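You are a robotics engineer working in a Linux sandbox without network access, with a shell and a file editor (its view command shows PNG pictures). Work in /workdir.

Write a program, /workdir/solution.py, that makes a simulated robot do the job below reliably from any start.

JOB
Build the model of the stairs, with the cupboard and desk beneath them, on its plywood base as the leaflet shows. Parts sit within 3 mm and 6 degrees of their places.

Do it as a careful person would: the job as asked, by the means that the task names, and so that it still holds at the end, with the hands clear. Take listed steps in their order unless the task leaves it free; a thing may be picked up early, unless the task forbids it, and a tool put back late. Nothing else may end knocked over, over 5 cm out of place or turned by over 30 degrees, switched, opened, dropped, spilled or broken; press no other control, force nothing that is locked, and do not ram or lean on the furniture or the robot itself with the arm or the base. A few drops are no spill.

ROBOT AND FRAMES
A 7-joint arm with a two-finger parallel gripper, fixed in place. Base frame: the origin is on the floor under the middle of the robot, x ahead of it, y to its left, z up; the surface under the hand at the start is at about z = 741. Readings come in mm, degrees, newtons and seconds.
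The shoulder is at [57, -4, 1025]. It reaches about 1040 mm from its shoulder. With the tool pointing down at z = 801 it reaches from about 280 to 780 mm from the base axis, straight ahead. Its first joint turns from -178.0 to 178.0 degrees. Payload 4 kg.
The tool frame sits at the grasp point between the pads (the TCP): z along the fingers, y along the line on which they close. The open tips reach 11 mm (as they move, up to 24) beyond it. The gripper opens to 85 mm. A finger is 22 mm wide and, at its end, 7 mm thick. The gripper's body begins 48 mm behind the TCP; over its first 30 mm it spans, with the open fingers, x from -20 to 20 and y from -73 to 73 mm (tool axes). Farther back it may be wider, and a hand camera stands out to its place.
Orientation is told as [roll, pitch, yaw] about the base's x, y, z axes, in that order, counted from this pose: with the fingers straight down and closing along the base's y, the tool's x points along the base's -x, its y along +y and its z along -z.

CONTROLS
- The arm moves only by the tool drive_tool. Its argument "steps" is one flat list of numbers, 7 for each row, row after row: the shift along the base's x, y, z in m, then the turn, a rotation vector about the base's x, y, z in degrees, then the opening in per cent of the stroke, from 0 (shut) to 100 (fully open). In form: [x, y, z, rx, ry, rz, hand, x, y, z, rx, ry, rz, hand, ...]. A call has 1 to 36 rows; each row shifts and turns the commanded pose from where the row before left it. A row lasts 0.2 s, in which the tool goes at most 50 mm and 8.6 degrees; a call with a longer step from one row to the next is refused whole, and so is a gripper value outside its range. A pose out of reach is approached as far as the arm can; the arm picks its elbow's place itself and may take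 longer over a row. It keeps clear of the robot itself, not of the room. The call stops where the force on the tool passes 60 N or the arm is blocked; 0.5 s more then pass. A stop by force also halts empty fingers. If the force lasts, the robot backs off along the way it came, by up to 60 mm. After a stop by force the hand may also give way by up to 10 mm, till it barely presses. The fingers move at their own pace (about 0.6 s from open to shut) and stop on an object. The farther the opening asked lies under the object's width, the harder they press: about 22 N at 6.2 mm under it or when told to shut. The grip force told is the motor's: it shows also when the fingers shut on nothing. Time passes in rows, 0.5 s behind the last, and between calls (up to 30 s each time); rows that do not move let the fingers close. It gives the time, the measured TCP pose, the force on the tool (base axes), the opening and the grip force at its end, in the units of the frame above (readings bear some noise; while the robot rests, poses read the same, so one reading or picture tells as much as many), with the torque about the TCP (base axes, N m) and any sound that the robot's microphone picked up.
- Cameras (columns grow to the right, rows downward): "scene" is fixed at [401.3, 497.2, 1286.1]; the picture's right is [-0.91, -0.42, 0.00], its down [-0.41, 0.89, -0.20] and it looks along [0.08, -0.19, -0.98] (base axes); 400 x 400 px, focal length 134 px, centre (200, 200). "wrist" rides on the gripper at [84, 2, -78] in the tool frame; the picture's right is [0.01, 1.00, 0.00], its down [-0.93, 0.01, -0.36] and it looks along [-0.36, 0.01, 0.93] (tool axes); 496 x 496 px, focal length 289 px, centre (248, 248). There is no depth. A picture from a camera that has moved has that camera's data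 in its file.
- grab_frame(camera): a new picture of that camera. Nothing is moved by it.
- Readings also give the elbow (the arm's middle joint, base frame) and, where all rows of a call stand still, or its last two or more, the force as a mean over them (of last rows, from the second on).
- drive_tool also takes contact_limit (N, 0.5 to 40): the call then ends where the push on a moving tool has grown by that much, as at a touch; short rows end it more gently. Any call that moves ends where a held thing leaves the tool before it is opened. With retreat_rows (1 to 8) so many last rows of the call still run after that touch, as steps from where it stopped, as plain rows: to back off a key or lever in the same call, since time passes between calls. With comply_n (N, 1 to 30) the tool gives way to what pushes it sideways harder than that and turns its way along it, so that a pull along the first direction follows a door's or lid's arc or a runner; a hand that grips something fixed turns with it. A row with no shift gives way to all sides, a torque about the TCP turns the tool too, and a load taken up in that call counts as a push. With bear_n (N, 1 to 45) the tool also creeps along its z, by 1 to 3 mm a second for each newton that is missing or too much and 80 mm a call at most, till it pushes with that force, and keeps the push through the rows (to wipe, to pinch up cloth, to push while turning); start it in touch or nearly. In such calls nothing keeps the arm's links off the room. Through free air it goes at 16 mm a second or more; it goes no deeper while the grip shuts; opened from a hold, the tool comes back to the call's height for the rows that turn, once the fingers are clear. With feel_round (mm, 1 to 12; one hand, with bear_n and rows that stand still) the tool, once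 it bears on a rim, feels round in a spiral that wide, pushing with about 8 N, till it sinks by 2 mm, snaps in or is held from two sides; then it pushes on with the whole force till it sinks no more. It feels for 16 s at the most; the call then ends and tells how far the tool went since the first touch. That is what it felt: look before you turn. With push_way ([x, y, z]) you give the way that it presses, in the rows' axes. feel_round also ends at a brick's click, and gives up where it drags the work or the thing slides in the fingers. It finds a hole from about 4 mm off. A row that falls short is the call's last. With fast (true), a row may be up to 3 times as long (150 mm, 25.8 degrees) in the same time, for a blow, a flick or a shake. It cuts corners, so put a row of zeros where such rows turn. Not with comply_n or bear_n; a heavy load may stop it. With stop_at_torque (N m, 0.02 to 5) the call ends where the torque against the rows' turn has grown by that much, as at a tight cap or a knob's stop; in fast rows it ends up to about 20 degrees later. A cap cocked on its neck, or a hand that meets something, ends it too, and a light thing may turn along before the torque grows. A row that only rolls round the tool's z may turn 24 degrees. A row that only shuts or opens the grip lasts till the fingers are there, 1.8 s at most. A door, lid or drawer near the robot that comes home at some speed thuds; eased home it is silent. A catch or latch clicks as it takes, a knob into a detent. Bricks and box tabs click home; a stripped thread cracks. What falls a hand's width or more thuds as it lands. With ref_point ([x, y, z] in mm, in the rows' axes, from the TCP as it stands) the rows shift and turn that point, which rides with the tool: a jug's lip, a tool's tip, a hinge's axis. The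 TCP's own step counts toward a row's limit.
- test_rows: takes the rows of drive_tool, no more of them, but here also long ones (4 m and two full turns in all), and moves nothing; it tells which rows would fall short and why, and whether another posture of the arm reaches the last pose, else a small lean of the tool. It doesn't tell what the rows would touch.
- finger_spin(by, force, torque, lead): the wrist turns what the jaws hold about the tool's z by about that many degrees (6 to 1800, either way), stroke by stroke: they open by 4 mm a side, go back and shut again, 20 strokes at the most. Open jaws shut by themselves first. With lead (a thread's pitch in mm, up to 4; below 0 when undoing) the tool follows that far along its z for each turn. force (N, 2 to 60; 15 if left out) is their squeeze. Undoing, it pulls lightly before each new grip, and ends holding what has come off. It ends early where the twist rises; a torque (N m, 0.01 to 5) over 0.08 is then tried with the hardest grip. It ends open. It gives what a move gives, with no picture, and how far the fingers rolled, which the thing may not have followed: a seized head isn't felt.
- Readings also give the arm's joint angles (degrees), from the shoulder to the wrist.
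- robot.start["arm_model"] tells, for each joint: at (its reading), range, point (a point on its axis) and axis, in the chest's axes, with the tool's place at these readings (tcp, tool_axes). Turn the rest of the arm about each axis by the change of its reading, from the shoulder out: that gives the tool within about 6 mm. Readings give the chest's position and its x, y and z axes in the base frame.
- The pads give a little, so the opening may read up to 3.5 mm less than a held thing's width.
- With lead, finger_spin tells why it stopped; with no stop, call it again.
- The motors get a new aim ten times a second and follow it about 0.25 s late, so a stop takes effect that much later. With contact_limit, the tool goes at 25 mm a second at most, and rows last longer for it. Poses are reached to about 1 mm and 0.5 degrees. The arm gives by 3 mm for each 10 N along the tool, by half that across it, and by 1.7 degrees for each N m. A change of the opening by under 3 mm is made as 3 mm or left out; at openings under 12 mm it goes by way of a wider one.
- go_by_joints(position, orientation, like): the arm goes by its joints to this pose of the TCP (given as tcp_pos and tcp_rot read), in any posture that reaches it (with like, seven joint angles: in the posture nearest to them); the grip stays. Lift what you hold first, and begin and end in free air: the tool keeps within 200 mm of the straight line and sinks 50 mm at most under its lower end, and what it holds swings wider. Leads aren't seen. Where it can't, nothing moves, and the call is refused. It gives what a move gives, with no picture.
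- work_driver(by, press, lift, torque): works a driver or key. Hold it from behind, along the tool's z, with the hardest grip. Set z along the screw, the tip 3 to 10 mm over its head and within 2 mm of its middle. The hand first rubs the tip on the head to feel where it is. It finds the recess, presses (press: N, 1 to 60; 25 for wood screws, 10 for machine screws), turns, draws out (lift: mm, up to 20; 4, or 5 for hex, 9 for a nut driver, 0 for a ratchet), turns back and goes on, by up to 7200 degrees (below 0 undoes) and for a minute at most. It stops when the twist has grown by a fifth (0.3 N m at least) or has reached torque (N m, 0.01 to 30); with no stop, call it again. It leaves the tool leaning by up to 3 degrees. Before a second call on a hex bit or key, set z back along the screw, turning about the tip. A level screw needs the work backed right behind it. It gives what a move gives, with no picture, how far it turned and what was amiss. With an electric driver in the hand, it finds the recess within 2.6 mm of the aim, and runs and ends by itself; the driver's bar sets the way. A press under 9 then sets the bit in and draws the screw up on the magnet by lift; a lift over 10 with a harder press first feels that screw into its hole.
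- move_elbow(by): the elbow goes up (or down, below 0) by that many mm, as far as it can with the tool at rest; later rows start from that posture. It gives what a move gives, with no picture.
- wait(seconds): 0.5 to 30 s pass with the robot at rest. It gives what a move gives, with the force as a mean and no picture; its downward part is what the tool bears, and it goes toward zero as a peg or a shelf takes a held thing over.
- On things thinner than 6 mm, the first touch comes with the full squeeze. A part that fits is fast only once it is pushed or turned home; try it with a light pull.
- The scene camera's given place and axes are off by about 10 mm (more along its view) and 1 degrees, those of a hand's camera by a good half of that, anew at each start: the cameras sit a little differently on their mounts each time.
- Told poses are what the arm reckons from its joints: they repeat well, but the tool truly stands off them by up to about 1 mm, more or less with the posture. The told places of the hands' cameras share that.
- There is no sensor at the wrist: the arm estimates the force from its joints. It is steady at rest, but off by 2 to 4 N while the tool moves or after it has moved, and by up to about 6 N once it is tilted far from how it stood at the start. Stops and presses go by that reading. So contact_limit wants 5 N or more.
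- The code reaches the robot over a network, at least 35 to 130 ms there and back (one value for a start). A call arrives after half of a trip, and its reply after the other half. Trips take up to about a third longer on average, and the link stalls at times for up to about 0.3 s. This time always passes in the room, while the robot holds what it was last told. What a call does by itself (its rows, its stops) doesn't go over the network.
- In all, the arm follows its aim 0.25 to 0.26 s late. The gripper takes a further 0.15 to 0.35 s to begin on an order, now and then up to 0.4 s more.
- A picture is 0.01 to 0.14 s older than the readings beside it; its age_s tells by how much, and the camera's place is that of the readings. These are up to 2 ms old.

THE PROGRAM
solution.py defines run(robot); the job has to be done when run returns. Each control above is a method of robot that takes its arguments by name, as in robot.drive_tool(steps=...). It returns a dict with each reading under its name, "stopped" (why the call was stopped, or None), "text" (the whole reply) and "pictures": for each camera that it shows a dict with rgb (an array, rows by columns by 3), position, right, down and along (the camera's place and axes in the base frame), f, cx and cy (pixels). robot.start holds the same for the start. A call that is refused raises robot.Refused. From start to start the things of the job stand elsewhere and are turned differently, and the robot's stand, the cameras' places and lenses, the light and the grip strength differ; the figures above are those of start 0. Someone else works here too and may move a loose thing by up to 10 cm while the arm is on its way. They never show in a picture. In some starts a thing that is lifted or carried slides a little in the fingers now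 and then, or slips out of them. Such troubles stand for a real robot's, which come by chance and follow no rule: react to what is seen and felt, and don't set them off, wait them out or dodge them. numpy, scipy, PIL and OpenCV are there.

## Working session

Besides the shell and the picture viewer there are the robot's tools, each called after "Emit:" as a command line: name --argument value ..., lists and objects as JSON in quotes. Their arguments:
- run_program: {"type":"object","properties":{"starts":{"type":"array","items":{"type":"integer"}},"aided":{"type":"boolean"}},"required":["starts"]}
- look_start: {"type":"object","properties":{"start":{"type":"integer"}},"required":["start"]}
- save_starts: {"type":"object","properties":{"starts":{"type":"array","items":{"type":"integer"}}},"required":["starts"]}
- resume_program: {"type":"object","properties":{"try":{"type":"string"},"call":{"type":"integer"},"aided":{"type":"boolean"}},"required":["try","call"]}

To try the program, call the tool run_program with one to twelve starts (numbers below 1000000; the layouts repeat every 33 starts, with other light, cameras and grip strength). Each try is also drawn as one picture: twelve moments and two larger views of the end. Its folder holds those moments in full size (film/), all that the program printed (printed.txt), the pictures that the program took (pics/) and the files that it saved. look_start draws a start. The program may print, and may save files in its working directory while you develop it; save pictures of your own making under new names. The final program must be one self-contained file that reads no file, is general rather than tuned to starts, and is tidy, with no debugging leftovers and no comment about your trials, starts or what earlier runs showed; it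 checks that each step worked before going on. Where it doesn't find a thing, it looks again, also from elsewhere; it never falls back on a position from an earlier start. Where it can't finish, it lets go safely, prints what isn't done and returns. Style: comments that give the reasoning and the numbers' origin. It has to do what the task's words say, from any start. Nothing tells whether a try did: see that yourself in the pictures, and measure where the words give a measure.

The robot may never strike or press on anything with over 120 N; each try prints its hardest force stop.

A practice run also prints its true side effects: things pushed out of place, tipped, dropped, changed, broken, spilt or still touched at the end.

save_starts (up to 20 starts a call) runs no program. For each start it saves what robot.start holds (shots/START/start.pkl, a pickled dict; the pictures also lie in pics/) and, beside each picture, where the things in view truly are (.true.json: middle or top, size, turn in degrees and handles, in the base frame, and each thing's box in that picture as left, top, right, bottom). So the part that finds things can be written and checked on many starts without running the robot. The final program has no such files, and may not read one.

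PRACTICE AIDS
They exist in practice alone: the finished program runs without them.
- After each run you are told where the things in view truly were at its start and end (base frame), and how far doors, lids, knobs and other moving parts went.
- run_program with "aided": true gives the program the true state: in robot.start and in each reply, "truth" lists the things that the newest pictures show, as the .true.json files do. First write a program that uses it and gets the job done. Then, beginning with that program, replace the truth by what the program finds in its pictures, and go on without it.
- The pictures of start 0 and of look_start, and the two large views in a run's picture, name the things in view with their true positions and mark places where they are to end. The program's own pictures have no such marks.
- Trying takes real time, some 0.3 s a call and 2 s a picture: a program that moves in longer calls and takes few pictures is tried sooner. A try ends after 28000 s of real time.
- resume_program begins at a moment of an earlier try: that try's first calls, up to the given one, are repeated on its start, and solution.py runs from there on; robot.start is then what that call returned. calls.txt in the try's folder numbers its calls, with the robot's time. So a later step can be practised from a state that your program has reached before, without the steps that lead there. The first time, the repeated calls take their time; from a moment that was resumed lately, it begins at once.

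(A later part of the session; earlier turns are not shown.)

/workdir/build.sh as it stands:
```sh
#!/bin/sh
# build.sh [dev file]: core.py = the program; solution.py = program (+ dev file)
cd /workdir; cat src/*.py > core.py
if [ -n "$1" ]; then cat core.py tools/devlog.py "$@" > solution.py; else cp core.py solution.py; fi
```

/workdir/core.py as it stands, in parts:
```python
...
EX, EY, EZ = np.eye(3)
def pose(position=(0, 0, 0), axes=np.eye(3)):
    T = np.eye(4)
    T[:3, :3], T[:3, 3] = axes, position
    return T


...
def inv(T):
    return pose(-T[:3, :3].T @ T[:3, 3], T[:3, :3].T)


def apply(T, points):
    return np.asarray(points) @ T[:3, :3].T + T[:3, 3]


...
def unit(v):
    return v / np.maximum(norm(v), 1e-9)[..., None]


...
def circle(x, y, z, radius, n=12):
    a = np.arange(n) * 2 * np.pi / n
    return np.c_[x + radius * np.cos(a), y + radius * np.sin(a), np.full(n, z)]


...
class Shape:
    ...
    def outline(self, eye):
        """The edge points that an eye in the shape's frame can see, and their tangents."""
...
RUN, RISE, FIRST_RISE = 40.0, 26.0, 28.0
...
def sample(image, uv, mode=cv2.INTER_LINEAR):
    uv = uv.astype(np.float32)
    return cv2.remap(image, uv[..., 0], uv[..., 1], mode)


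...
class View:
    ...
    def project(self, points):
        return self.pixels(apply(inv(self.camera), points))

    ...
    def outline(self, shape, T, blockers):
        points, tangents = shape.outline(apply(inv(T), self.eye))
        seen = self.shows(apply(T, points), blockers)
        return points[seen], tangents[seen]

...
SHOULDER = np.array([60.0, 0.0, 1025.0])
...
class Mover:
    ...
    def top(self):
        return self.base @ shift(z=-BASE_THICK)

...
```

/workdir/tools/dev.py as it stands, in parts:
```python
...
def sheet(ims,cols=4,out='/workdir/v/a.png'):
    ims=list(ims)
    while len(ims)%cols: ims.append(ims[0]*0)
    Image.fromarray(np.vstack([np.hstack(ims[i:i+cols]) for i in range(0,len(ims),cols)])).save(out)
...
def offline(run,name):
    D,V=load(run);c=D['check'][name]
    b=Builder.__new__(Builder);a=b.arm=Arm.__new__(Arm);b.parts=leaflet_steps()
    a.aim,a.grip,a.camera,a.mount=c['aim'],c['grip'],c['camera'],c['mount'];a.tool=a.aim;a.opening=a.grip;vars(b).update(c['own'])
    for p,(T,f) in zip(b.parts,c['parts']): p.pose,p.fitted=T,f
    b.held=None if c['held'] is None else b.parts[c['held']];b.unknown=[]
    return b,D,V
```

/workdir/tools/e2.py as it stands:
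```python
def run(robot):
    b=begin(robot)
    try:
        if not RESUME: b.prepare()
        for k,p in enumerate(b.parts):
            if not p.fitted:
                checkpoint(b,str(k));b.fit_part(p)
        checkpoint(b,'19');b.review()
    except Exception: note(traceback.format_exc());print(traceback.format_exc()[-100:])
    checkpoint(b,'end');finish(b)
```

```bash
cd /workdir && grep -v "^   next" runs/010_start0/notes.txt | cut -c1-170 | sed -n 1,130p
```

```text
  [4] go_by_joints 
calibrated 0.86 -1.69 (487.5 252.3 758.1 | -0.0 0.0 -77.4) (-3.8 -1.3 -10.3 | -0.2 -0.5 0.8)
leaflet 0.91 (49.3 144.6 -0.6 | 0.0 0.0 7.8)
found open string 0.77 (-283.2 -35.4 -0.8 | 0.0 0.1 -83.8)
found wall string 0.61 (-197.2 -27.7 1.0 | -0.0 0.5 -81.3)
found cupboard 0.72 (-272.1 198.6 -0.1 | -0.0 0.1 -67.2)
found desk well 0.77 (-413.7 -61.7 -0.5 | 0.0 0.0 120.3)
found newel post 0.63 (407.9 -180.3 5.0 | -0.1 -0.0 -0.0)
found newel post 0.62 (200.1 -180.3 4.7 | -0.1 -0.0 0.0)
found baluster 0.69 (367.8 -180.2 5.1 | -0.0 -0.0 -0.0)
found baluster 0.64 (287.9 -180.0 5.4 | 0.1 -0.0 -0.0)
found baluster 0.64 (328.1 -180.1 4.9 | -0.0 -0.1 -0.0)
found baluster 0.61 (245.8 -179.9 5.1 | 0.1 0.1 0.0)
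found tread 0.79 (395.0 -108.6 9.6 | -0.0 0.1 90.9)
found tread 0.77 (222.4 -98.6 9.8 | 0.1 -0.1 -102.0)
found tread 0.74 (233.8 -23.3 9.6 | 0.0 0.1 73.0)
found tread 0.74 (226.2 67.0 9.4 | -0.1 0.0 86.2)
found tread 0.73 (358.9 183.0 -0.5 | -0.0 0.1 -116.5)
found tread 0.73 (375.0 -28.9 9.4 | 0.0 -0.1 -82.3)
found desk lid 0.70 (-407.0 -203.9 15.7 | -4.9 -0.0 83.4)
found desk leg 0.60 (-197.4 -208.7 -1.1 | -0.0 -0.0 -23.7)
found handrail 0.63 (-30.0 -172.8 15.0 | -82.5 0.7 130.3)
== checkpoint 0 call 43 t 69.70 real 112
pick cupboard 4.27 1.50 1.36 1.41 66 66 (5.8 0.0 55.0 | 180.0 -30.0 180.0)
 remeasure 18 0.71 0.71 209 0.80 (-271.1 199.2 -17.9 | -0.2 0.1 -66.8)
 remeasure 19 0.76 0.86 157 0.46 (-271.9 199.4 -18.4 | -0.1 0.1 -67.0)
 at (0.2 -0.4 0.9 | 0.2 -0.2 -0.1) [-0.9 -0.4  0.1]
 shut 49.90 (0.5 0.4 0.9 | 0.2 0.2 -0.2) [ 0.9  0.2 -0.2] 21.50
 held 20 0.82 108 (-0.4 0.2 -0.3 | -0.1 0.2 -0.1) 49.90 TRUE [ 0.8 -0.7  1. ] foot 1.2 tilt 0
  [53] move_elbow 
 held 21 0.82 108 (-0.5 0.3 -0.2 | -0.1 0.4 -0.1) 49.90 TRUE [ 1.2 -1.1  1.4] foot 1.5 tilt 0
 sight 21 0.95 185 (-0.4 0.1 0.1 | 0.0 0.0 -0.0)
 hover (-0.5 0.2 12.0 | 0.1 0.3 -0.2) [ 1.2 -1.4  0.3]
 held 22 0.81 107 (-0.8 0.3 0.1 | -0.1 -0.1 -0.1) 49.90 TRUE [ 1.1 -1.   2.2] foot 1.4 tilt 0
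 sight 22 0.94 185 (-0.4 0.1 -0.1 | 0.0 0.0 0.0)
 hover (0.1 0.6 12.9 | 0.1 -0.2 -0.2) [ 1.  -1.6 -0.6]
 down (0.3 0.6 -0.9 | 0.0 -0.2 0.1) [ 0.6 -0.9  1. ] True
 sight 23 0.93 259 (-0.9 0.1 -0.2 | 0.0 0.0 -0.0)
INSPECT cupboard 0.84 157 0.44 (0.4 0.1 -0.9 | 0.0 -0.0 -0.1) TRUE [ 1.  -1.1  1.1] foot 1.1 tilt 0
== checkpoint 1 call 62 t 136.70 real 154
pick desk leg 3.73 0.75 1.01 1.97 28 28 (0.0 -3.9 51.4 | 180.0 15.0 -90.0)
 remeasure 24 0.74 0.74 93 0.98 (-196.6 -209.3 -18.6 | -0.1 -0.4 -23.4)
 remeasure 25 0.76 0.80 70 0.96 (-197.1 -209.2 -17.9 | -0.2 -0.4 -23.7)
 at (-0.2 -0.6 0.8 | -0.0 0.2 0.1) [ 0.4  0.3 -0.1]
 shut 12.00 (0.0 0.5 0.5 | -0.1 0.2 0.1) [-0.4  0.6 -0.8] 21.60
 held 26 0.73 38 (-0.7 0.2 -0.9 | -0.0 0.4 0.1) 12.00 TRUE [ 0.8 -0.2 -0.1] foot 0.3 tilt 0
 held 27 0.62 39 (-2.9 0.3 1.0 | -0.1 -0.1 0.1) 12.00 TRUE [ 2.2 -0.3  1.5] foot 0.8 tilt 1
 sight 27 0.77 389 (0.1 -0.3 0.2 | -0.0 0.0 0.1)
 hover (0.7 -0.3 10.0 | -0.1 -0.1 -0.1) [ 0.4  1.2 -0.1]
 held 28 0.55 38 (0.2 -0.0 0.0 | -0.0 -0.1 -0.0) 12.00 TRUE [2.3 0.1 1.7] foot 0.9 tilt 0
 sight 28 0.77 347 (0.1 -0.4 0.0 | -0.0 0.0 0.1)
 hover (0.4 0.2 10.6 | -0.2 -0.1 -0.1) [ 0.4  1.1 -0.2]
 down (-0.4 -0.1 6.1 | 0.3 0.0 -0.1) [ 0.8  1.2 -0.1] True
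 held 29 0.55 38 (0.3 -0.0 -0.0 | 0.0 -0.0 -0.1) 12.00 TRUE [2.6 0.3 1.6] foot 1.7 tilt 0
 sight 29 0.76 369 (0.2 -0.3 0.0 | -0.0 0.0 0.1)
 hover (0.3 -0.3 11.2 | -0.1 -0.0 -0.1) [-0.2  1.1 -0.9]
 down (0.6 0.1 6.4 | -0.1 -0.0 -0.1) [-0.6  1.2 -0.5] True
 held 30 0.54 38 (0.3 -0.0 -0.1 | 0.1 -0.0 -0.1) 12.00 TRUE [2.1 0.2 1.3] foot 1.5 tilt 0
 sight 30 0.77 358 (0.1 -0.4 0.1 | -0.0 0.0 0.1)
 hover (-0.1 0.3 11.7 | -0.1 -0.0 -0.1) [ 0.7  0.6 -2.1]
 down (-0.2 0.5 7.0 | -0.1 -0.0 -0.1) [0.2 0.8 1. ] True
 held 31 0.54 38 (0.2 -0.1 -0.0 | 0.1 -0.0 -0.1) 12.00 TRUE [2.  0.2 0.9] foot 1.0 tilt 0
 sight 31 0.78 368 (0.1 -0.3 -0.0 | -0.0 0.0 0.1)
 hover (0.3 -0.5 11.2 | 0.2 0.1 0.3) [ 0.4  1.3 -1.2]
 down (0.4 -0.7 5.9 | 0.2 0.1 0.3) [-0.1 -0.1  0.3] True
 held 32 0.52 38 (0.3 -0.0 -0.1 | 0.0 0.0 -0.1) 12.00 TRUE [1.9 0.2 0.8] foot 0.8 tilt 0
 sight 32 0.77 352 (0.1 -0.4 0.2 | -0.0 0.0 0.1)
 hover (0.0 1.5 10.7 | 0.2 0.0 0.3) [-0.5  0.6 -1.8]
 down (0.3 0.8 6.9 | 0.1 0.0 -0.2) [-0.1  0.5  0.4] True
 held 33 0.55 38 (0.3 -0.1 -0.0 | 0.0 -0.1 -0.1) 12.00 TRUE [ 2.6 -0.4  1.5] foot 1.6 tilt 0
 sight 33 0.77 355 (0.0 -0.4 -0.1 | -0.0 0.0 0.0)
 hover (-1.5 0.4 10.3 | -0.2 -0.0 0.1) [ 0.5 -0.1 -1.9]
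 down (-0.3 -0.0 6.7 | -0.2 -0.0 0.1) [ 0.4 -0.3 -0.1] True
 held 34 0.56 38 (0.2 -0.0 -0.0 | -0.0 -0.0 -0.0) 12.00 TRUE [2.7 0.  1.2] foot 1.4 tilt 0
 sight 34 0.77 362 (0.3 -0.4 -0.1 | -0.0 0.0 0.1)
 hover (-0.7 -1.1 10.6 | -0.1 -0.1 0.1) [-0.2 -0.6 -1.6]
 down (-0.1 -0.7 6.2 | -0.1 -0.1 0.1) [ 0.5 -1.1  0.7] True
 held 35 0.52 38 (0.2 -0.0 -0.1 | 0.0 0.0 -0.1) 12.00 TRUE [2.6 0.  1.4] foot 1.6 tilt 0
 sight 35 0.77 355 (0.3 -0.4 -0.1 | -0.0 0.0 0.0)
 hover (1.2 0.2 10.6 | -0.1 -0.1 0.1) [ 0.2 -0.4 -1.3]
 down (1.0 -0.3 6.2 | -0.1 -0.1 0.1) [ 0.1 -0.6 -0.9] True
 held 36 0.54 38 (0.3 -0.1 -0.1 | 0.1 0.0 -0.1) 12.00 TRUE [ 2.7 -0.2  0.8] foot 1.0 tilt 0
 sight 36 0.78 352 (0.1 -0.4 0.1 | -0.0 0.0 0.1)
 hover (0.9 1.6 10.4 | -0.1 0.0 -0.4) [-1.4  0.2 -2.3]
 down (0.7 1.8 7.3 | -0.1 0.0 -0.4) [-0.7  0.   0.3] True
 held 37 0.54 38 (0.1 -0.1 0.0 | 0.1 -0.0 -0.1) 12.00 TRUE [2.1 0.  1.9] foot 1.0 tilt 0
 sight 37 0.76 365 (0.2 -0.2 -0.1 | -0.0 0.0 0.1)
 hover (-0.7 0.8 10.9 | 0.4 0.1 0.1) [ 1.9 -0.8 -2. ]
 down (-0.7 0.7 7.3 | 0.4 0.2 0.1) [ 1.3 -0.5 -0.2] True
 held 38 0.58 38 (0.2 -0.0 -0.0 | 0.0 0.0 -0.1) 12.00 TRUE [2.  0.2 1.1] foot 1.2 tilt 0
 sight 38 0.77 367 (0.2 -0.3 0.2 | -0.0 0.0 0.1)
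 hover (-1.5 0.2 10.4 | -0.1 -0.1 0.1) [ 0.4 -1.2 -1.7]
 down (-1.4 0.3 7.0 | -0.1 -0.1 0.1) [ 0.1 -0.1 -0.5] True
 held 39 0.62 38 (0.2 -0.0 -0.1 | -0.0 0.0 -0.1) 12.00 TRUE [2.3 0.1 1.4] foot 1.6 tilt 0
 sight 39 0.78 370 (0.1 -0.3 -0.1 | -0.0 0.0 0.1)
 hover (0.1 -1.4 11.1 | -0.1 -0.1 0.1) [ 0.9  0.8 -1. ]
 down (0.2 -1.0 5.8 | -0.1 -0.1 0.1) [0.6 0.7 0.3] True
 held 40 0.55 38 (0.2 -0.0 -0.1 | 0.0 0.1 -0.1) 12.00 TRUE [2.6 0.4 1.5] foot 1.6 tilt 0
 sight 40 0.76 374 (0.3 -0.2 -0.3 | -0.0 0.0 0.1)
 hover (0.2 -1.0 10.9 | -0.0 -0.0 0.1) [ 0.3  1.3 -1. ]
 down (0.2 -1.1 -0.6 | -0.0 -0.0 0.1) [ 0.4 -0.5  0.9] True
 sight 41 0.78 414 (0.3 -0.3 0.2 | -0.0 0.0 0.1)
INSPECT desk leg 0.62 62 0.97 (-0.1 0.2 -0.3 | 0.3 -0.0 -0.4) TRUE [1.4 0.4 0.7] foot 0.7 tilt 0
== checkpoint 2 call 129 t 218.70 real 221
pick desk well 1.76 0.00 1.00 0.76 66 66 (0.0 0.0 23.6 | 180.0 0.0 180.0)
 remeasure 42 0.91 0.91 225 0.99 (-412.6 -61.8 -18.8 | 0.1 -0.1 -59.7)
 remeasure 43 0.90 0.89 197 0.99 (-413.1 -62.1 -18.7 | -0.0 0.0 -59.7)
 at (-0.1 0.3 0.3 | -0.1 -0.1 0.2) [-0.7  1.3 -0.6]
 shut 49.90 (0.2 -0.3 -0.3 | 0.4 0.1 0.1) [-0.6  2.   0.6] 22.60
 held 44 0.90 163 (-0.3 0.2 0.4 | -0.3 0.2 -0.1) 49.90 TRUE [1.5 0.  1.7] foot 1.9 tilt 0
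 held 45 0.77 174 (-0.4 0.4 6.4 | 0.1 -0.1 -0.0) 49.90 TRUE [0.3 0.6 1.5] foot 2.1 tilt 1
 sight 45 0.87 290 (0.3 -0.2 -0.6 | -0.0 -0.0 -0.0)
 hover (0.5 -0.1 8.7 | -0.1 -0.2 0.2) [0.7 0.7 0. ]
 held 46 0.80 154 (-0.0 -0.1 -0.2 | -0.2 0.9 -0.0) 49.90 TRUE [ 0.5 -0.   1.9] foot 1.4 tilt 1
 sight 46 0.88 283 (0.5 0.1 -0.3 | -0.0 -0.0 -0.0)
 hover (0.0 -0.2 8.8 | 0.3 0.2 -0.4) [ 0.2  0.  -0.4]
 down (0.0 0.5 -0.6 | -0.1 0.0 0.2) [-0.6  1.   0.6] True
 sight 47 0.87 338 (0.6 -0.1 -0.3 | -0.0 0.0 -0.0)
INSPECT desk well 0.80 164 0.99 (-0.1 0.2 -0.8 | -0.2 0.2 0.1) TRUE [0.8 0.2 1.2] foot 1.2 tilt 0
== checkpoint 3 call 147 t 248.70 real 247
pick desk lid 3.05 0.00 1.23 1.82 73.50 73.50 (0.0 -6.5 9.9 | -166.4 0.0 0.0)
 remeasure 48 0.73 0.73 121 0.99 (-406.2 -204.5 -1.7 | -5.4 0.2 83.4)
 remeasure 49 0.67 0.62 127 0.99 (-406.8 -204.2 -1.6 | -5.5 -0.3 83.6)
 at (0.3 -0.3 -0.5 | 0.2 -0.1 0.4) [-0.6  0.5  1.6]
 shut 51.60 (0.2 -0.3 -0.7 | 0.2 -0.1 0.3) [-0.3  0.3  1.3] 21.70
TROUBLE the fingers did not close on the desk lid
find again [50, 51, 52]
found desk lid 0.79 (-404.3 -204.8 16.3 | -5.0 -0.1 83.5)
pick desk lid 2.75 0.00 0.93 1.82 73.50 73.50 (0.0 -6.5 9.9 | -166.4 0.0 0.0)
 remeasure 53 0.74 0.74 121 0.99 (-403.5 -205.0 -2.0 | -4.9 -0.2 83.4)
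```

```bash
cd /workdir && grep -v "^   next\|^ sight\|^ hover" runs/010_start0/notes.txt | cut -c1-150 | sed -n 88,230p
```

```text
find again [50, 51, 52]
found desk lid 0.79 (-404.3 -204.8 16.3 | -5.0 -0.1 83.5)
pick desk lid 2.75 0.00 0.93 1.82 73.50 73.50 (0.0 -6.5 9.9 | -166.4 0.0 0.0)
 remeasure 53 0.74 0.74 121 0.99 (-403.5 -205.0 -2.0 | -4.9 -0.2 83.4)
 remeasure 54 0.66 0.60 135 0.99 (-404.2 -205.0 -1.7 | -4.8 -0.9 83.6)
 at (-0.0 -1.1 -0.4 | -0.2 0.0 -0.1) [-0.6 -0.7  0.9]
 shut 51.60 (0.5 -0.3 -0.9 | -0.2 0.0 -0.1) [-0.3 -0.5  0.5] 21.70
TROUBLE the fingers did not close on the desk lid
find again [55, 56, 57]
found desk lid 0.77 (-401.3 -204.8 16.5 | -5.0 -0.1 84.2)
pick desk lid 2.68 0.00 0.86 1.82 73.50 73.50 (0.0 -6.5 9.9 | -166.4 0.0 0.0)
 remeasure 58 0.75 0.75 121 0.99 (-400.9 -205.1 -1.9 | -5.1 -0.2 84.1)
 remeasure 59 0.64 0.56 136 0.99 (-401.4 -205.0 -1.5 | -5.0 -0.9 84.3)
 at (0.7 -0.7 -0.3 | -0.0 0.1 0.1) [ 0.3 -0.4 -0.2]
 shut 51.60 (0.2 -0.1 -0.5 | 0.1 0.1 0.1) [ 0.5 -0.1 -0.3] 22.10
TROUBLE the fingers did not close on the desk lid
find again [60, 61, 62]
found desk lid 0.77 (-398.6 -205.9 16.7 | -5.1 -0.1 84.6)
pick desk lid 2.68 0.00 0.86 1.82 73.50 73.50 (0.0 -6.5 9.9 | -166.4 0.0 0.0)
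 remeasure 63 0.75 0.75 121 0.99 (-398.2 -206.3 -1.7 | -5.4 -0.2 84.5)
 remeasure 64 0.37 0.05 137 0.15 (-397.8 -206.3 -2.0 | -5.5 0.1 84.2)
TROUBLE the desk lid is not where it was
find again [65, 66, 67]
found desk lid 0.86 (-440.2 -139.7 8.4 | -11.3 -0.1 -90.7)
pick desk lid 3.13 0.50 0.99 1.63 73.50 73.50 (0.0 -6.9 11.4 | 166.4 0.0 -180.0)
 remeasure 68 0.89 0.89 124 0.99 (-439.9 -139.5 -10.3 | -11.8 -0.0 -90.6)
 remeasure 69 0.83 0.79 137 0.99 (-439.9 -139.4 -10.7 | -11.7 -0.0 -90.6)
 at (-0.7 0.4 -0.4 | 0.1 -0.1 -0.3) [0.4 0.2 0.2]
 shut 57.10 (-0.6 0.1 -1.4 | 0.0 0.0 0.2) [-0.2 -0.5  1.4] 21.50
 held 70 0.80 116 (0.6 -0.1 1.3 | -0.2 0.3 0.1) 57.10 TRUE [ 0.9 -0.4  0.9] foot -10.3 tilt 11
 held 71 0.71 117 (0.5 -0.1 1.5 | -0.3 0.4 0.1) 56.90 TRUE [ 0.2 -0.3  1.6] foot 1.5 tilt 0
 held 72 0.71 117 (-0.0 -0.0 0.1 | -0.2 -0.1 -0.0) 56.90 TRUE [0.3 0.2 1.2] foot 1.3 tilt 0
 down (0.2 0.6 0.6 | 0.2 0.0 0.2) [0.3 0.3 1. ] True
INSPECT desk lid 0.78 121 0.99 (-0.5 -0.2 -0.3 | 0.3 -0.8 0.3) TRUE [0.5 0.4 2. ] foot 2.0 tilt 0
== checkpoint 4 call 221 t 374.00 real 331
pick wall string 1.37 0.00 0.61 0.76 28 28 (32.0 0.0 107.9 | 180.0 0.0 180.0)
 remeasure 74 0.60 0.60 290 0.90 (-196.5 -27.5 -16.7 | 0.3 0.5 -81.2)
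 remeasure 75 0.62 0.69 167 0.96 (-196.8 -27.7 -16.8 | 0.3 0.6 -81.0)
 at (0.1 0.4 -0.1 | -0.1 -0.0 -0.0) [-0.5  0.7  0.5]
 shut 12.00 (0.1 0.1 -0.1 | -0.1 -0.0 0.1) [-0.4  0.9  0.4] 22.20
 held 76 0.69 112 (0.8 0.3 0.7 | 0.3 -4.3 -0.1) 12.00 TRUE [ 0.8 -0.5  0.7] foot 1.5 tilt 4
 held 77 0.52 112 (-0.2 -0.0 -0.2 | -0.1 -0.0 0.0) 12.00 TRUE [0.9 0.1 1.1] foot 0.3 tilt 0
 held 78 0.48 112 (-0.1 -0.0 -0.2 | -0.1 -0.0 0.0) 12.00 TRUE [ 0.7 -0.3  0.8] foot 1.0 tilt 0
 down (1.7 0.6 2.9 | -0.1 0.3 -0.1) [ 0.1 -1.   1.5] True
 held 79 0.48 116 (-0.1 -0.1 -0.2 | -0.2 0.1 0.1) 12.00 TRUE [1.  0.2 1.5] foot -0.9 tilt 1
 down (-1.4 0.2 3.0 | 0.1 0.0 -0.1) [-0.3 -0.2  0.3] True
 held 80 0.50 114 (-0.5 -0.1 -0.4 | -0.3 1.8 0.0) 12.00 TRUE [0.3 0.1 0.7] foot 0.7 tilt 2
 down (1.9 0.4 3.3 | 0.1 -0.1 0.2) [ 1.8 -1.1  0.9] True
 held 81 0.47 116 (-0.2 -0.0 -0.4 | -0.2 0.6 0.1) 12.00 TRUE [0.2 0.3 1.1] foot -1.0 tilt 1
 down (-0.4 0.3 3.5 | -0.0 0.1 -0.2) [0.1 0.9 0.8] True
 held 82 0.53 114 (-0.1 -0.1 -0.3 | -0.3 3.4 0.0) 12.00 TRUE [1.  0.2 0.2] foot 2.5 tilt 2
 down (-0.6 0.2 4.4 | 0.0 -0.1 0.2) [ 0.4  1.3 -2.7] True
 held 83 0.54 116 (0.1 0.2 0.4 | -0.0 0.4 0.0) 12.00 TRUE [ 0.6 -0.6  0.6] foot -0.6 tilt 1
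 down (-0.9 0.8 4.6 | 0.0 -0.0 -0.2) [ 0.3  2.  -1.4] True
 held 84 0.52 115 (0.0 0.1 0.3 | 0.1 0.2 0.0) 12.00 TRUE [ 0.5  0.  -0.1] foot -2.4 tilt 1
 down (0.5 0.3 -0.0 | 0.2 0.3 -0.0) [2.  0.3 0.9] True
INSPECT wall string 0.54 163 0.98 (1.1 -0.3 -0.7 | -0.1 -0.4 0.0) TRUE [ 0.6 -0.8  0.9] foot 1.0 tilt 0
== checkpoint 5 call 263 t 431.10 real 389
pick open string 1.38 0.00 0.64 0.74 28 28 (24.0 0.0 105.9 | 180.0 0.0 180.0)
 remeasure 86 0.79 0.79 360 0.88 (-282.7 -35.8 -18.3 | -0.0 -0.2 -83.9)
 remeasure 87 0.79 0.80 189 0.69 (-283.1 -36.0 -18.4 | -0.0 -0.1 -83.8)
 at (-0.2 0.1 -0.1 | 0.1 -0.4 0.2) [0.7 1.4 0.2]
 shut 12.00 (-0.0 0.0 -0.0 | 0.2 -0.3 -0.3) [0.7 1.3 0.4] 22.40
 held 88 0.89 131 (-0.2 0.3 0.1 | -0.3 0.6 0.3) 12.00 TRUE [ 1.1 -0.1  1.4] foot 1.5 tilt 0
 held 89 0.86 133 (-0.2 0.2 0.2 | -0.2 0.5 0.2) 12.00 TRUE [0.7 0.8 1.2] foot 1.2 tilt 0
 held 90 0.88 133 (-0.2 0.3 0.2 | -0.2 0.6 0.2) 12.00 TRUE [0.5 0.4 0.8] foot 1.1 tilt 0
 down (0.1 0.4 6.7 | 0.1 0.2 0.0) [ 0.7  0.  -1.9] True
 held 91 0.88 133 (-0.3 0.3 0.2 | -0.1 0.5 0.1) 12.00 TRUE [0.3 0.4 1.2] foot 1.4 tilt 0
 down (0.6 0.2 0.4 | 0.1 -0.3 -0.0) [ 2.  -0.6 -0.1] True
INSPECT open string 0.83 189 0.76 (-0.1 0.1 -0.3 | -0.0 0.1 0.1) TRUE [ 0.7 -0.1  1.3] foot 1.3 tilt 0
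== checkpoint 6 call 285 t 462.80 real 423
pick tread 2.71 0.50 1.62 0.59 59 59 (0.0 0.0 23.7 | 180.0 0.0 90.0)
 remeasure 93 0.89 0.89 145 0.98 (375.2 -29.1 -8.1 | -0.1 0.2 97.8)
 remeasure 94 0.90 0.92 120 0.98 (375.0 -29.0 -8.5 | 0.3 0.2 97.6)
 at (-0.1 -0.7 -0.7 | 0.1 0.0 -0.2) [1.5 0.2 0.2]
 shut 42.70 (-0.0 -0.8 -0.7 | 0.1 0.0 -0.2) [1.5 0.2 0.2] 21.60
 held 95 0.89 101 (-0.7 0.3 0.3 | -0.2 0.0 0.1) 42.70 TRUE [ 0.1 -0.3  1.2] foot 1.6 tilt 0
 held 96 0.83 101 (-0.8 0.3 0.5 | -0.2 0.0 0.1) 42.70 TRUE [ 1.3 -0.8  0.8] foot 1.1 tilt 0
 held 97 0.82 101 (-0.8 0.2 0.5 | -0.2 -0.1 0.0) 42.70 TRUE [ 1.3 -0.4  0.4] foot 0.8 tilt 0
 down (0.1 0.2 0.1 | 0.0 -0.2 0.1) [-0.1  0.   1.1] True
INSPECT tread 0.79 122 0.99 (-0.3 0.1 -0.6 | -0.3 0.1 -0.1) TRUE [ 1.7 -0.   1.3] foot 1.3 tilt 0
== checkpoint 7 call 303 t 493.20 real 450
pick tread 3.10 1.50 0.77 0.83 59 59 (0.0 0.0 26.7 | 180.0 0.0 90.0)
 remeasure 99 0.71 0.72 148 0.98 (359.2 182.7 -17.7 | -0.1 0.2 63.5)
 remeasure 100 0.77 0.85 120 0.98 (359.2 182.8 -18.1 | 0.2 0.3 63.4)
 at (-0.1 0.4 0.2 | 0.1 -0.1 0.0) [-0.1  1.8  1. ]
 shut 42.70 (-0.1 0.2 0.4 | 0.1 -0.1 0.0) [-0.4  1.9  0.6] 22.10
 held 101 0.92 102 (-0.5 0.2 -0.3 | -0.2 0.1 -0.0) 42.70 TRUE [-140.8  104.1  -12.3] foot -12.0 tilt 0
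  [312] drive_tool heard: thud / stopped in row 15: the held thing left the tool; the commanded pose is now the measured one
TROUBLE the tread slipped out of the fingers
find again [102, 103, 104]
found tread 0.80 (118.3 101.0 0.4 | 0.0 0.1 109.3)
pick tread 3.49 1.00 1.53 0.96 59 59 (0.0 0.0 25.2 | 180.0 0.0 90.0)
 remeasure 105 0.89 0.89 145 0.98 (222.5 -98.9 -8.0 | -0.0 0.2 78.0)
 remeasure 106 0.89 0.92 120 0.98 (222.7 -98.5 -8.1 | 0.2 0.1 77.9)
 at (-0.5 -0.4 0.1 | 0.1 -0.2 -0.2) [0.7 0.9 0.8]
 shut 42.70 (-0.6 -0.4 -0.2 | 0.1 -0.2 -0.2) [0.7 0.8 0.8] 22.20
 held 107 0.92 102 (0.1 0.3 0.3 | -0.2 0.1 -0.1) 42.70 TRUE [ 0.6 -0.3  1.3] foot 1.5 tilt 0
 held 108 0.86 102 (-0.0 0.3 0.5 | -0.2 -0.0 -0.1) 42.70 TRUE [ 0.5 -0.   0.8] foot 0.9 tilt 10
 held 109 0.89 102 (-0.1 0.3 0.6 | -0.2 -0.1 -0.1) 42.70 TRUE [1.4 0.7 1.3] foot 1.5 tilt 10
 down (0.2 0.3 -1.9 | 0.2 0.1 0.0) [0.6 0.5 0.4] True
INSPECT tread 0.83 122 0.99 (-0.6 0.2 -0.1 | -0.1 -0.0 -0.6) TRUE [0.7 0.5 1.1] foot 1.2 tilt 0
== checkpoint 8 call 337 t 556.10 real 504
pick tread 3.74 0.50 1.48 1.77 59 59 (0.0 0.0 23.7 | 180.0 0.0 -90.0)
 remeasure 111 0.20 0.21 145 0.75 (225.0 67.9 -8.7 | -0.2 0.1 88.2)
TROUBLE the tread is not where it was
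find again [112, 113, 114]
found tread 0.80 (221.3 55.7 10.3 | -0.0 -0.0 -74.3)
pick tread 3.45 0.50 2.38 0.57 59 59 (0.0 0.0 23.7 | 180.0 0.0 90.0)
 remeasure 115 0.89 0.89 145 0.99 (221.6 55.6 -7.9 | -0.1 -0.1 -74.3)
 remeasure 116 0.88 0.89 120 0.98 (221.5 56.1 -8.0 | 0.0 -0.0 -74.2)
 at (0.3 0.4 0.0 | -0.2 -0.2 -0.1) [ 0.7  0.6 -0.9]
 shut 42.70 (-0.1 0.2 0.3 | -0.2 0.3 -0.1) [ 0.7  0.6 -1.3] 21.50
 held 117 0.80 100 (-0.4 0.3 0.1 | -0.0 0.1 -0.0) 42.70 TRUE [ 0.7 -0.8  0.9] foot 1.1 tilt 0
 held 118 0.79 101 (-0.5 0.2 0.3 | -0.0 -0.1 -0.0) 42.70 TRUE [ 1.1 -0.4  0.8] foot 1.2 tilt 0
 held 119 0.75 101 (-0.5 0.2 0.2 | -0.1 -0.0 -0.1) 42.70 TRUE [ 0.7 -0.4  0.5] foot 0.8 tilt 0
 down (-0.0 0.2 0.3 | -0.0 -0.1 0.1) [ 0.2  0.6 -0.4] True
INSPECT tread 0.76 122 0.99 (0.1 -0.2 -0.4 | -0.1 0.1 -0.1) TRUE [1.2 0.1 1. ] foot 1.0 tilt 0
== checkpoint 9 call 364 t 601.40 real 547
pick tread 3.74 0.50 2.68 0.55 59 59 (0.0 0.0 23.7 | 180.0 0.0 90.0)
 remeasure 121 0.87 0.87 145 0.98 (233.8 -23.5 -7.8 | -0.1 -0.2 -107.1)
 remeasure 122 0.88 0.92 120 0.98 (233.7 -23.1 -7.9 | 0.2 -0.2 -107.0)
 at (0.1 0.3 -0.2 | 0.1 0.1 0.1) [1.9 0.2 0.3]
 shut 42.70 (-0.1 0.1 -0.3 | 0.1 0.1 0.0) [1.6 0.3 0.2] 21.90
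 held 123 0.91 100 (0.0 0.3 0.7 | -0.0 0.0 -0.0) 42.70 TRUE [-0.1 -0.7  1.2] foot 1.3 tilt 0
 held 124 0.81 102 (-0.1 0.2 0.9 | -0.0 -0.1 -0.0) 42.70 TRUE [ 1.5 -0.4  0.9] foot 1.3 tilt 0
 held 125 0.77 102 (-0.1 0.2 0.8 | 0.0 0.1 -0.1) 42.70 TRUE [ 0.9 -0.4  0.7] foot 0.9 tilt 0
 down (0.3 0.9 -0.1 | 0.3 0.0 -0.2) [ 0.3 -0.2  0.4] True
INSPECT tread 0.77 122 0.99 (-0.3 -0.5 -0.6 | -0.4 0.2 -0.2) TRUE [0.7 0.1 1.2] foot 1.2 tilt 0
== checkpoint 10 call 382 t 630.80 real 575
pick tread 4.77 2.10 2.06 0.61 59 59 (2.8 0.0 26.5 | -174.0 0.0 90.0)
 remeasure 127 0.90 0.90 145 0.99 (395.0 -109.2 -8.0 | 0.2 0.3 90.8)
 remeasure 128 0.88 0.88 120 0.97 (395.1 -108.5 -8.1 | 0.5 0.1 90.7)
 at (-0.2 0.2 0.0 | -0.0 0.0 -0.0) [ 0.4 -0.1  0.4]
 shut 14.40 (-0.1 0.6 -4.1 | 0.3 -0.1 -0.0) [0.3 1.2 6.7] 22.10
TROUBLE the fingers did not close on the tread
find again [129, 130, 131]
found tread 0.74 (394.9 -129.7 4.9 | -0.0 11.1 -89.4)
slide 25.00 -40 0
 remeasure 132 0.80 0.81 70 0.98 (394.8 -129.1 -13.3 | 0.0 -12.5 90.3)
 slid [ 2.  -1.8 -0.6] (-0.8 -0.3 0.5 | -0.2 0.0 -0.1)
find again [133, 134, 135]
found tread 0.86 (376.5 -134.6 0.3 | 0.0 0.0 91.4)
```

```bash
cd /workdir && cat tools/see.py; ./build.sh tools/e2.py; python3 tools/see.py 010_start0 48c 49c 127c 128 131c 135c
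```

```text
# see.py RUN id id ... : pictures with the program's fits (id: whole picture, idc: cropped to the first mark, idl: to the last, idr: raw)
from dev import *
import core
D,V=load(sys.argv[1]);ims=[];n=len(sys.argv)-2;cols=min(n,3 if n in(5,6,9) else 4);size=min(620,1800//cols)
for a in sys.argv[2:]:
    i=int(a.rstrip('clr'));it=[(getattr(core,k),T) for j,k,T in D['marks'] if j==i];bl=it
    if 'c' in a: it=it[:1]
    if 'l' in a: it=it[-1:]
    ims.append(overlay(V[i],it,size,crop='c' in a or 'l' in a,blockers=bl,label=a,pad=25,raw='r' in a))
sheet(ims,cols)
```

View /workdir/v/a.png

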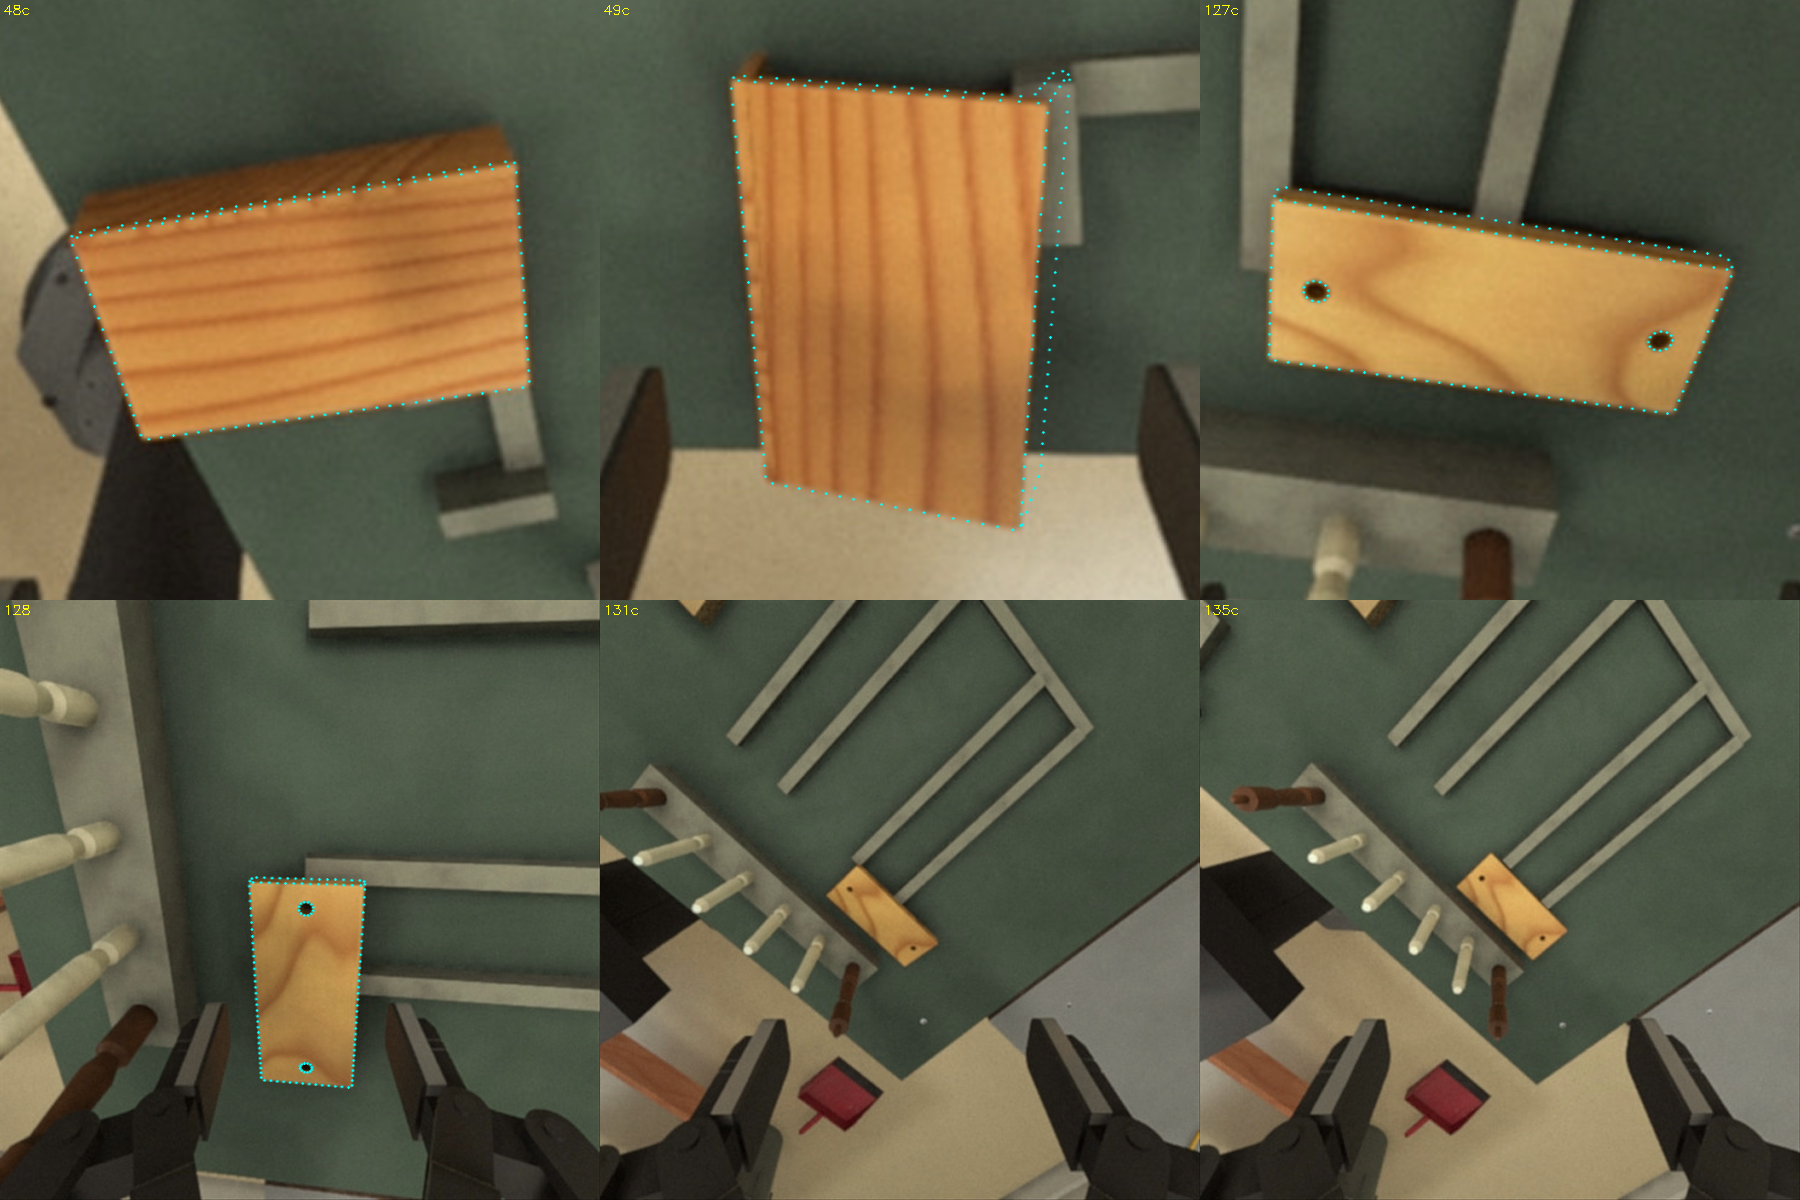

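```bash
cd /workdir && ls -l --time-style=full-iso runs/010*/notes.txt runs/010*/solution.py | awk '{print $7,$9}'; for s in 1 12 6; do echo == $s; grep -h "^found\|^slide\|^ slid\|checkpoint" runs/010_start$s/notes.txt | grep -v "post\|balus" | awk '!/checkpoint/ || /checkpoint (0|3|9|10) /' | cut -c1-90 | head -26; done
```

```text
08:20:50.092274539 runs/010_start0/notes.txt
08:09:22.931073943 runs/010_start0/solution.py
08:14:03.323524825 runs/010_start1/notes.txt
08:09:23.620758917 runs/010_start1/solution.py
08:18:14.896648654 runs/010_start12/notes.txt
08:09:23.567373908 runs/010_start12/solution.py
08:17:17.993723464 runs/010_start6/notes.txt
08:09:23.410376026 runs/010_start6/solution.py
== 1
found open string 0.82 (-215.3 -19.5 2.7 | 0.0 0.1 90.0)
found wall string 0.76 (-270.3 -19.2 2.5 | -0.0 -0.0 90.0)
found cupboard 0.91 (-331.9 234.0 0.1 | -0.1 0.0 73.4)
found desk well 0.86 (-387.9 -102.6 -0.6 | -0.0 -0.0 -113.7)
found tread 0.92 (363.9 -102.6 9.8 | 0.0 -0.0 82.4)
found tread 0.89 (226.8 -108.3 9.8 | -0.0 0.0 73.6)
found tread 0.85 (224.9 -24.0 9.9 | -0.0 -0.0 94.4)
found tread 0.85 (347.7 -16.6 10.0 | 0.0 0.0 -71.6)
found tread 0.84 (356.6 66.1 10.2 | 0.0 -0.0 -79.6)
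found tread 0.80 (240.8 47.2 9.8 | 0.0 0.0 93.8)
found desk lid 0.85 (-332.6 102.0 7.2 | -11.8 -0.0 90.5)
found desk leg 0.73 (-152.4 -103.1 -0.6 | -0.0 0.0 147.2)
found handrail 0.67 (0.2 -167.1 17.8 | -89.9 -0.0 146.9)
== checkpoint 0 call 44 t 74.30 real 114
== checkpoint 3 call 102 t 202.20 real 197
slide 25.00 -20 0
 slid [ 2.3 -0.7  0. ] (-1.0 0.3 0.1 | -0.3 0.1 -0.0)
found desk lid 0.84 (-330.8 78.7 7.6 | -13.5 0.0 92.0)
found desk lid 0.84 (-330.7 78.7 7.6 | -13.5 0.0 92.0)
found desk lid 0.84 (-330.6 78.5 7.3 | -13.5 0.0 91.9)
found desk lid 0.84 (-330.5 78.5 7.4 | -13.5 0.0 92.0)
found desk lid 0.83 (-330.5 78.6 7.4 | -13.5 0.0 92.0)
found desk lid 0.84 (-330.6 78.4 7.2 | -13.5 0.0 92.0)
found desk lid 0.83 (-330.7 78.6 7.5 | -13.5 0.0 92.0)
found desk lid 0.84 (-330.6 78.5 7.2 | -13.5 0.0 92.0)
== 12
found open string 0.78 (-215.0 -20.0 2.7 | 0.1 0.0 90.0)
found wall string 0.74 (-269.7 -20.0 2.2 | -0.1 -0.0 89.9)
found cupboard 0.74 (-331.4 115.7 -0.4 | 0.1 0.0 154.0)
found desk well 0.79 (-343.7 -108.5 -0.7 | 0.0 -0.0 -146.9)
found tread 0.82 (316.9 147.0 0.1 | 0.0 0.0 -81.3)
found tread 0.74 (241.7 71.1 10.2 | 0.4 0.1 -94.0)
found tread 0.74 (230.4 -19.3 10.2 | -0.1 -0.1 -95.6)
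found tread 0.74 (354.0 -17.9 9.9 | -0.0 -0.0 -97.2)
found tread 0.74 (397.8 -113.3 8.4 | 0.0 23.3 -91.4)
found tread 0.71 (205.0 -112.8 8.3 | -0.0 23.3 -92.6)
found desk lid 0.82 (-467.4 -15.5 7.8 | -13.4 0.0 -84.3)
found desk leg 0.67 (-161.5 -188.1 -0.4 | 0.0 -0.0 -168.4)
found handrail 0.63 (5.0 -163.1 17.5 | -89.0 0.5 150.0)
== checkpoint 0 call 43 t 70.80 real 112
== checkpoint 3 call 103 t 202.90 real 201
slide 51.46 0 15
 slid [ 0.5  1.  -1.2] (-1.0 -0.3 0.0 | 0.2 -0.1 0.1)
found desk lid 0.83 (-431.6 -50.2 9.8 | 11.9 -0.2 89.3)
slide 50.00 0 10
 slid [-1.3  0.3  0.1] (-0.3 0.5 -0.1 | -0.0 0.1 0.1)
found desk lid 0.84 (-406.3 -70.3 9.4 | 11.7 -0.1 70.6)
slide 50.00 0 0
 slid [ 0.2 -1.7 -1.8] (-0.2 0.6 -0.2 | 0.0 -0.1 -0.2)
found desk lid 0.85 (-377.9 -97.0 8.4 | -11.2 0.2 -126.7)
== checkpoint 9 call 251 t 466.70 real 404
== checkpoint 10 call 269 t 497.00 real 431
== 6
found open string 0.88 (-214.9 -19.8 2.9 | -0.1 0.0 90.0)
found wall string 0.75 (-269.9 -19.7 2.7 | -0.1 0.0 90.0)
found cupboard 0.77 (-271.6 -187.9 -0.2 | -0.1 -0.1 -50.5)
found desk well 0.93 (-400.8 -47.0 -0.4 | 0.0 -0.1 -11.0)
found tread 0.87 (236.4 -102.3 10.0 | 0.0 0.0 94.6)
found tread 0.86 (395.3 -113.7 8.5 | -0.1 23.0 -91.0)
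found tread 0.84 (198.3 130.5 -0.1 | 0.0 0.0 -76.6)
found tread 0.80 (379.5 -49.0 10.0 | 0.0 -0.0 -95.7)
found tread 0.80 (246.1 2.3 9.8 | -0.0 0.0 -93.4)
found tread 0.80 (374.2 28.1 9.9 | 0.0 0.0 -91.1)
found desk lid 0.92 (-376.5 -168.1 18.4 | 0.0 0.0 159.7)
found desk leg 0.72 (-186.1 -195.7 0.0 | 0.0 -0.0 -175.5)
found handrail 0.64 (-15.4 -159.1 17.9 | -90.0 0.1 147.5)
== checkpoint 0 call 44 t 77.60 real 115
== checkpoint 3 call 98 t 196.00 real 194
== checkpoint 9 call 207 t 393.60 real 358
found tread 0.86 (198.4 130.6 -0.1 | 0.0 -0.0 -76.6)
found tread 0.87 (198.3 130.6 0.1 | 0.0 -0.0 -76.6)
found tread 0.88 (198.3 130.8 -0.1 | -0.0 0.0 -76.6)
found tread 0.86 (198.4 130.7 0.1 | 0.0 0.0 -76.6)
found tread 0.87 (198.3 130.8 -0.0 | 0.0 0.0 -76.6)
found tread 0.86 (198.2 130.6 0.1 | 0.0 -0.0 -76.6)
found tread 0.87 (198.4 130.6 0.1 | 0.0 -0.0 -76.6)
found tread 0.87 (198.4 130.8 0.0 | 0.0 0.0 -76.6)
```

```bash
cd /workdir && cat > tools/top.py <<'E'
# top.py RUN... : top-down mosaic of the overview pictures with the found parts
from dev import *
ims=[]
for run in sys.argv[1:]:
    b,D,V=offline(run,'0');V=V[8:18];k=0.82
    x,y=np.meshgrid(np.arange(-560,540,1/k),np.arange(330,-270,-1/k));P=apply(b.top,np.stack([x,y,0*x+12],-1))
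    tot=np.zeros(x.shape+(3,));cnt=np.zeros(x.shape)+1e-12
    for v in V:
        uv=v.project(P);w=sample(v.free,uv,cv2.INTER_NEAREST)*unit(v.eye-P)[...,2].clip(0)**40;tot+=w[...,None]*sample(v.rgb,uv);cnt+=w
    im=(tot/cnt[...,None]).astype(np.uint8)
    def px(p): p=apply(inv(b.top),p);return np.c_[(p[:,0]+560)*k,(330-p[:,1])*k]
    for p in b.parts:
        if p.pose is not None:
            for q in px(apply(p.pose,p.shape.outline(apply(inv(p.pose),p.pose[:3,3]+1e4*EZ+50))[0])): cv2.circle(im,tuple(int(t*8) for t in q),3,(0,255,255),-1,cv2.LINE_AA,3)
    c=px(np.array([SHOULDER]))[0]
    for r in (300,700): cv2.circle(im,tuple(int(t) for t in c),int(r*k),(255,0,0),1)
    cv2.putText(im,run,(3,14),0,.45,(255,255,0),1);ims.append(im)
sheet(ims,2)
E
python3 tools/top.py 010_start0 010_start1 010_start12 010_start6
```

```text
(no output)
```

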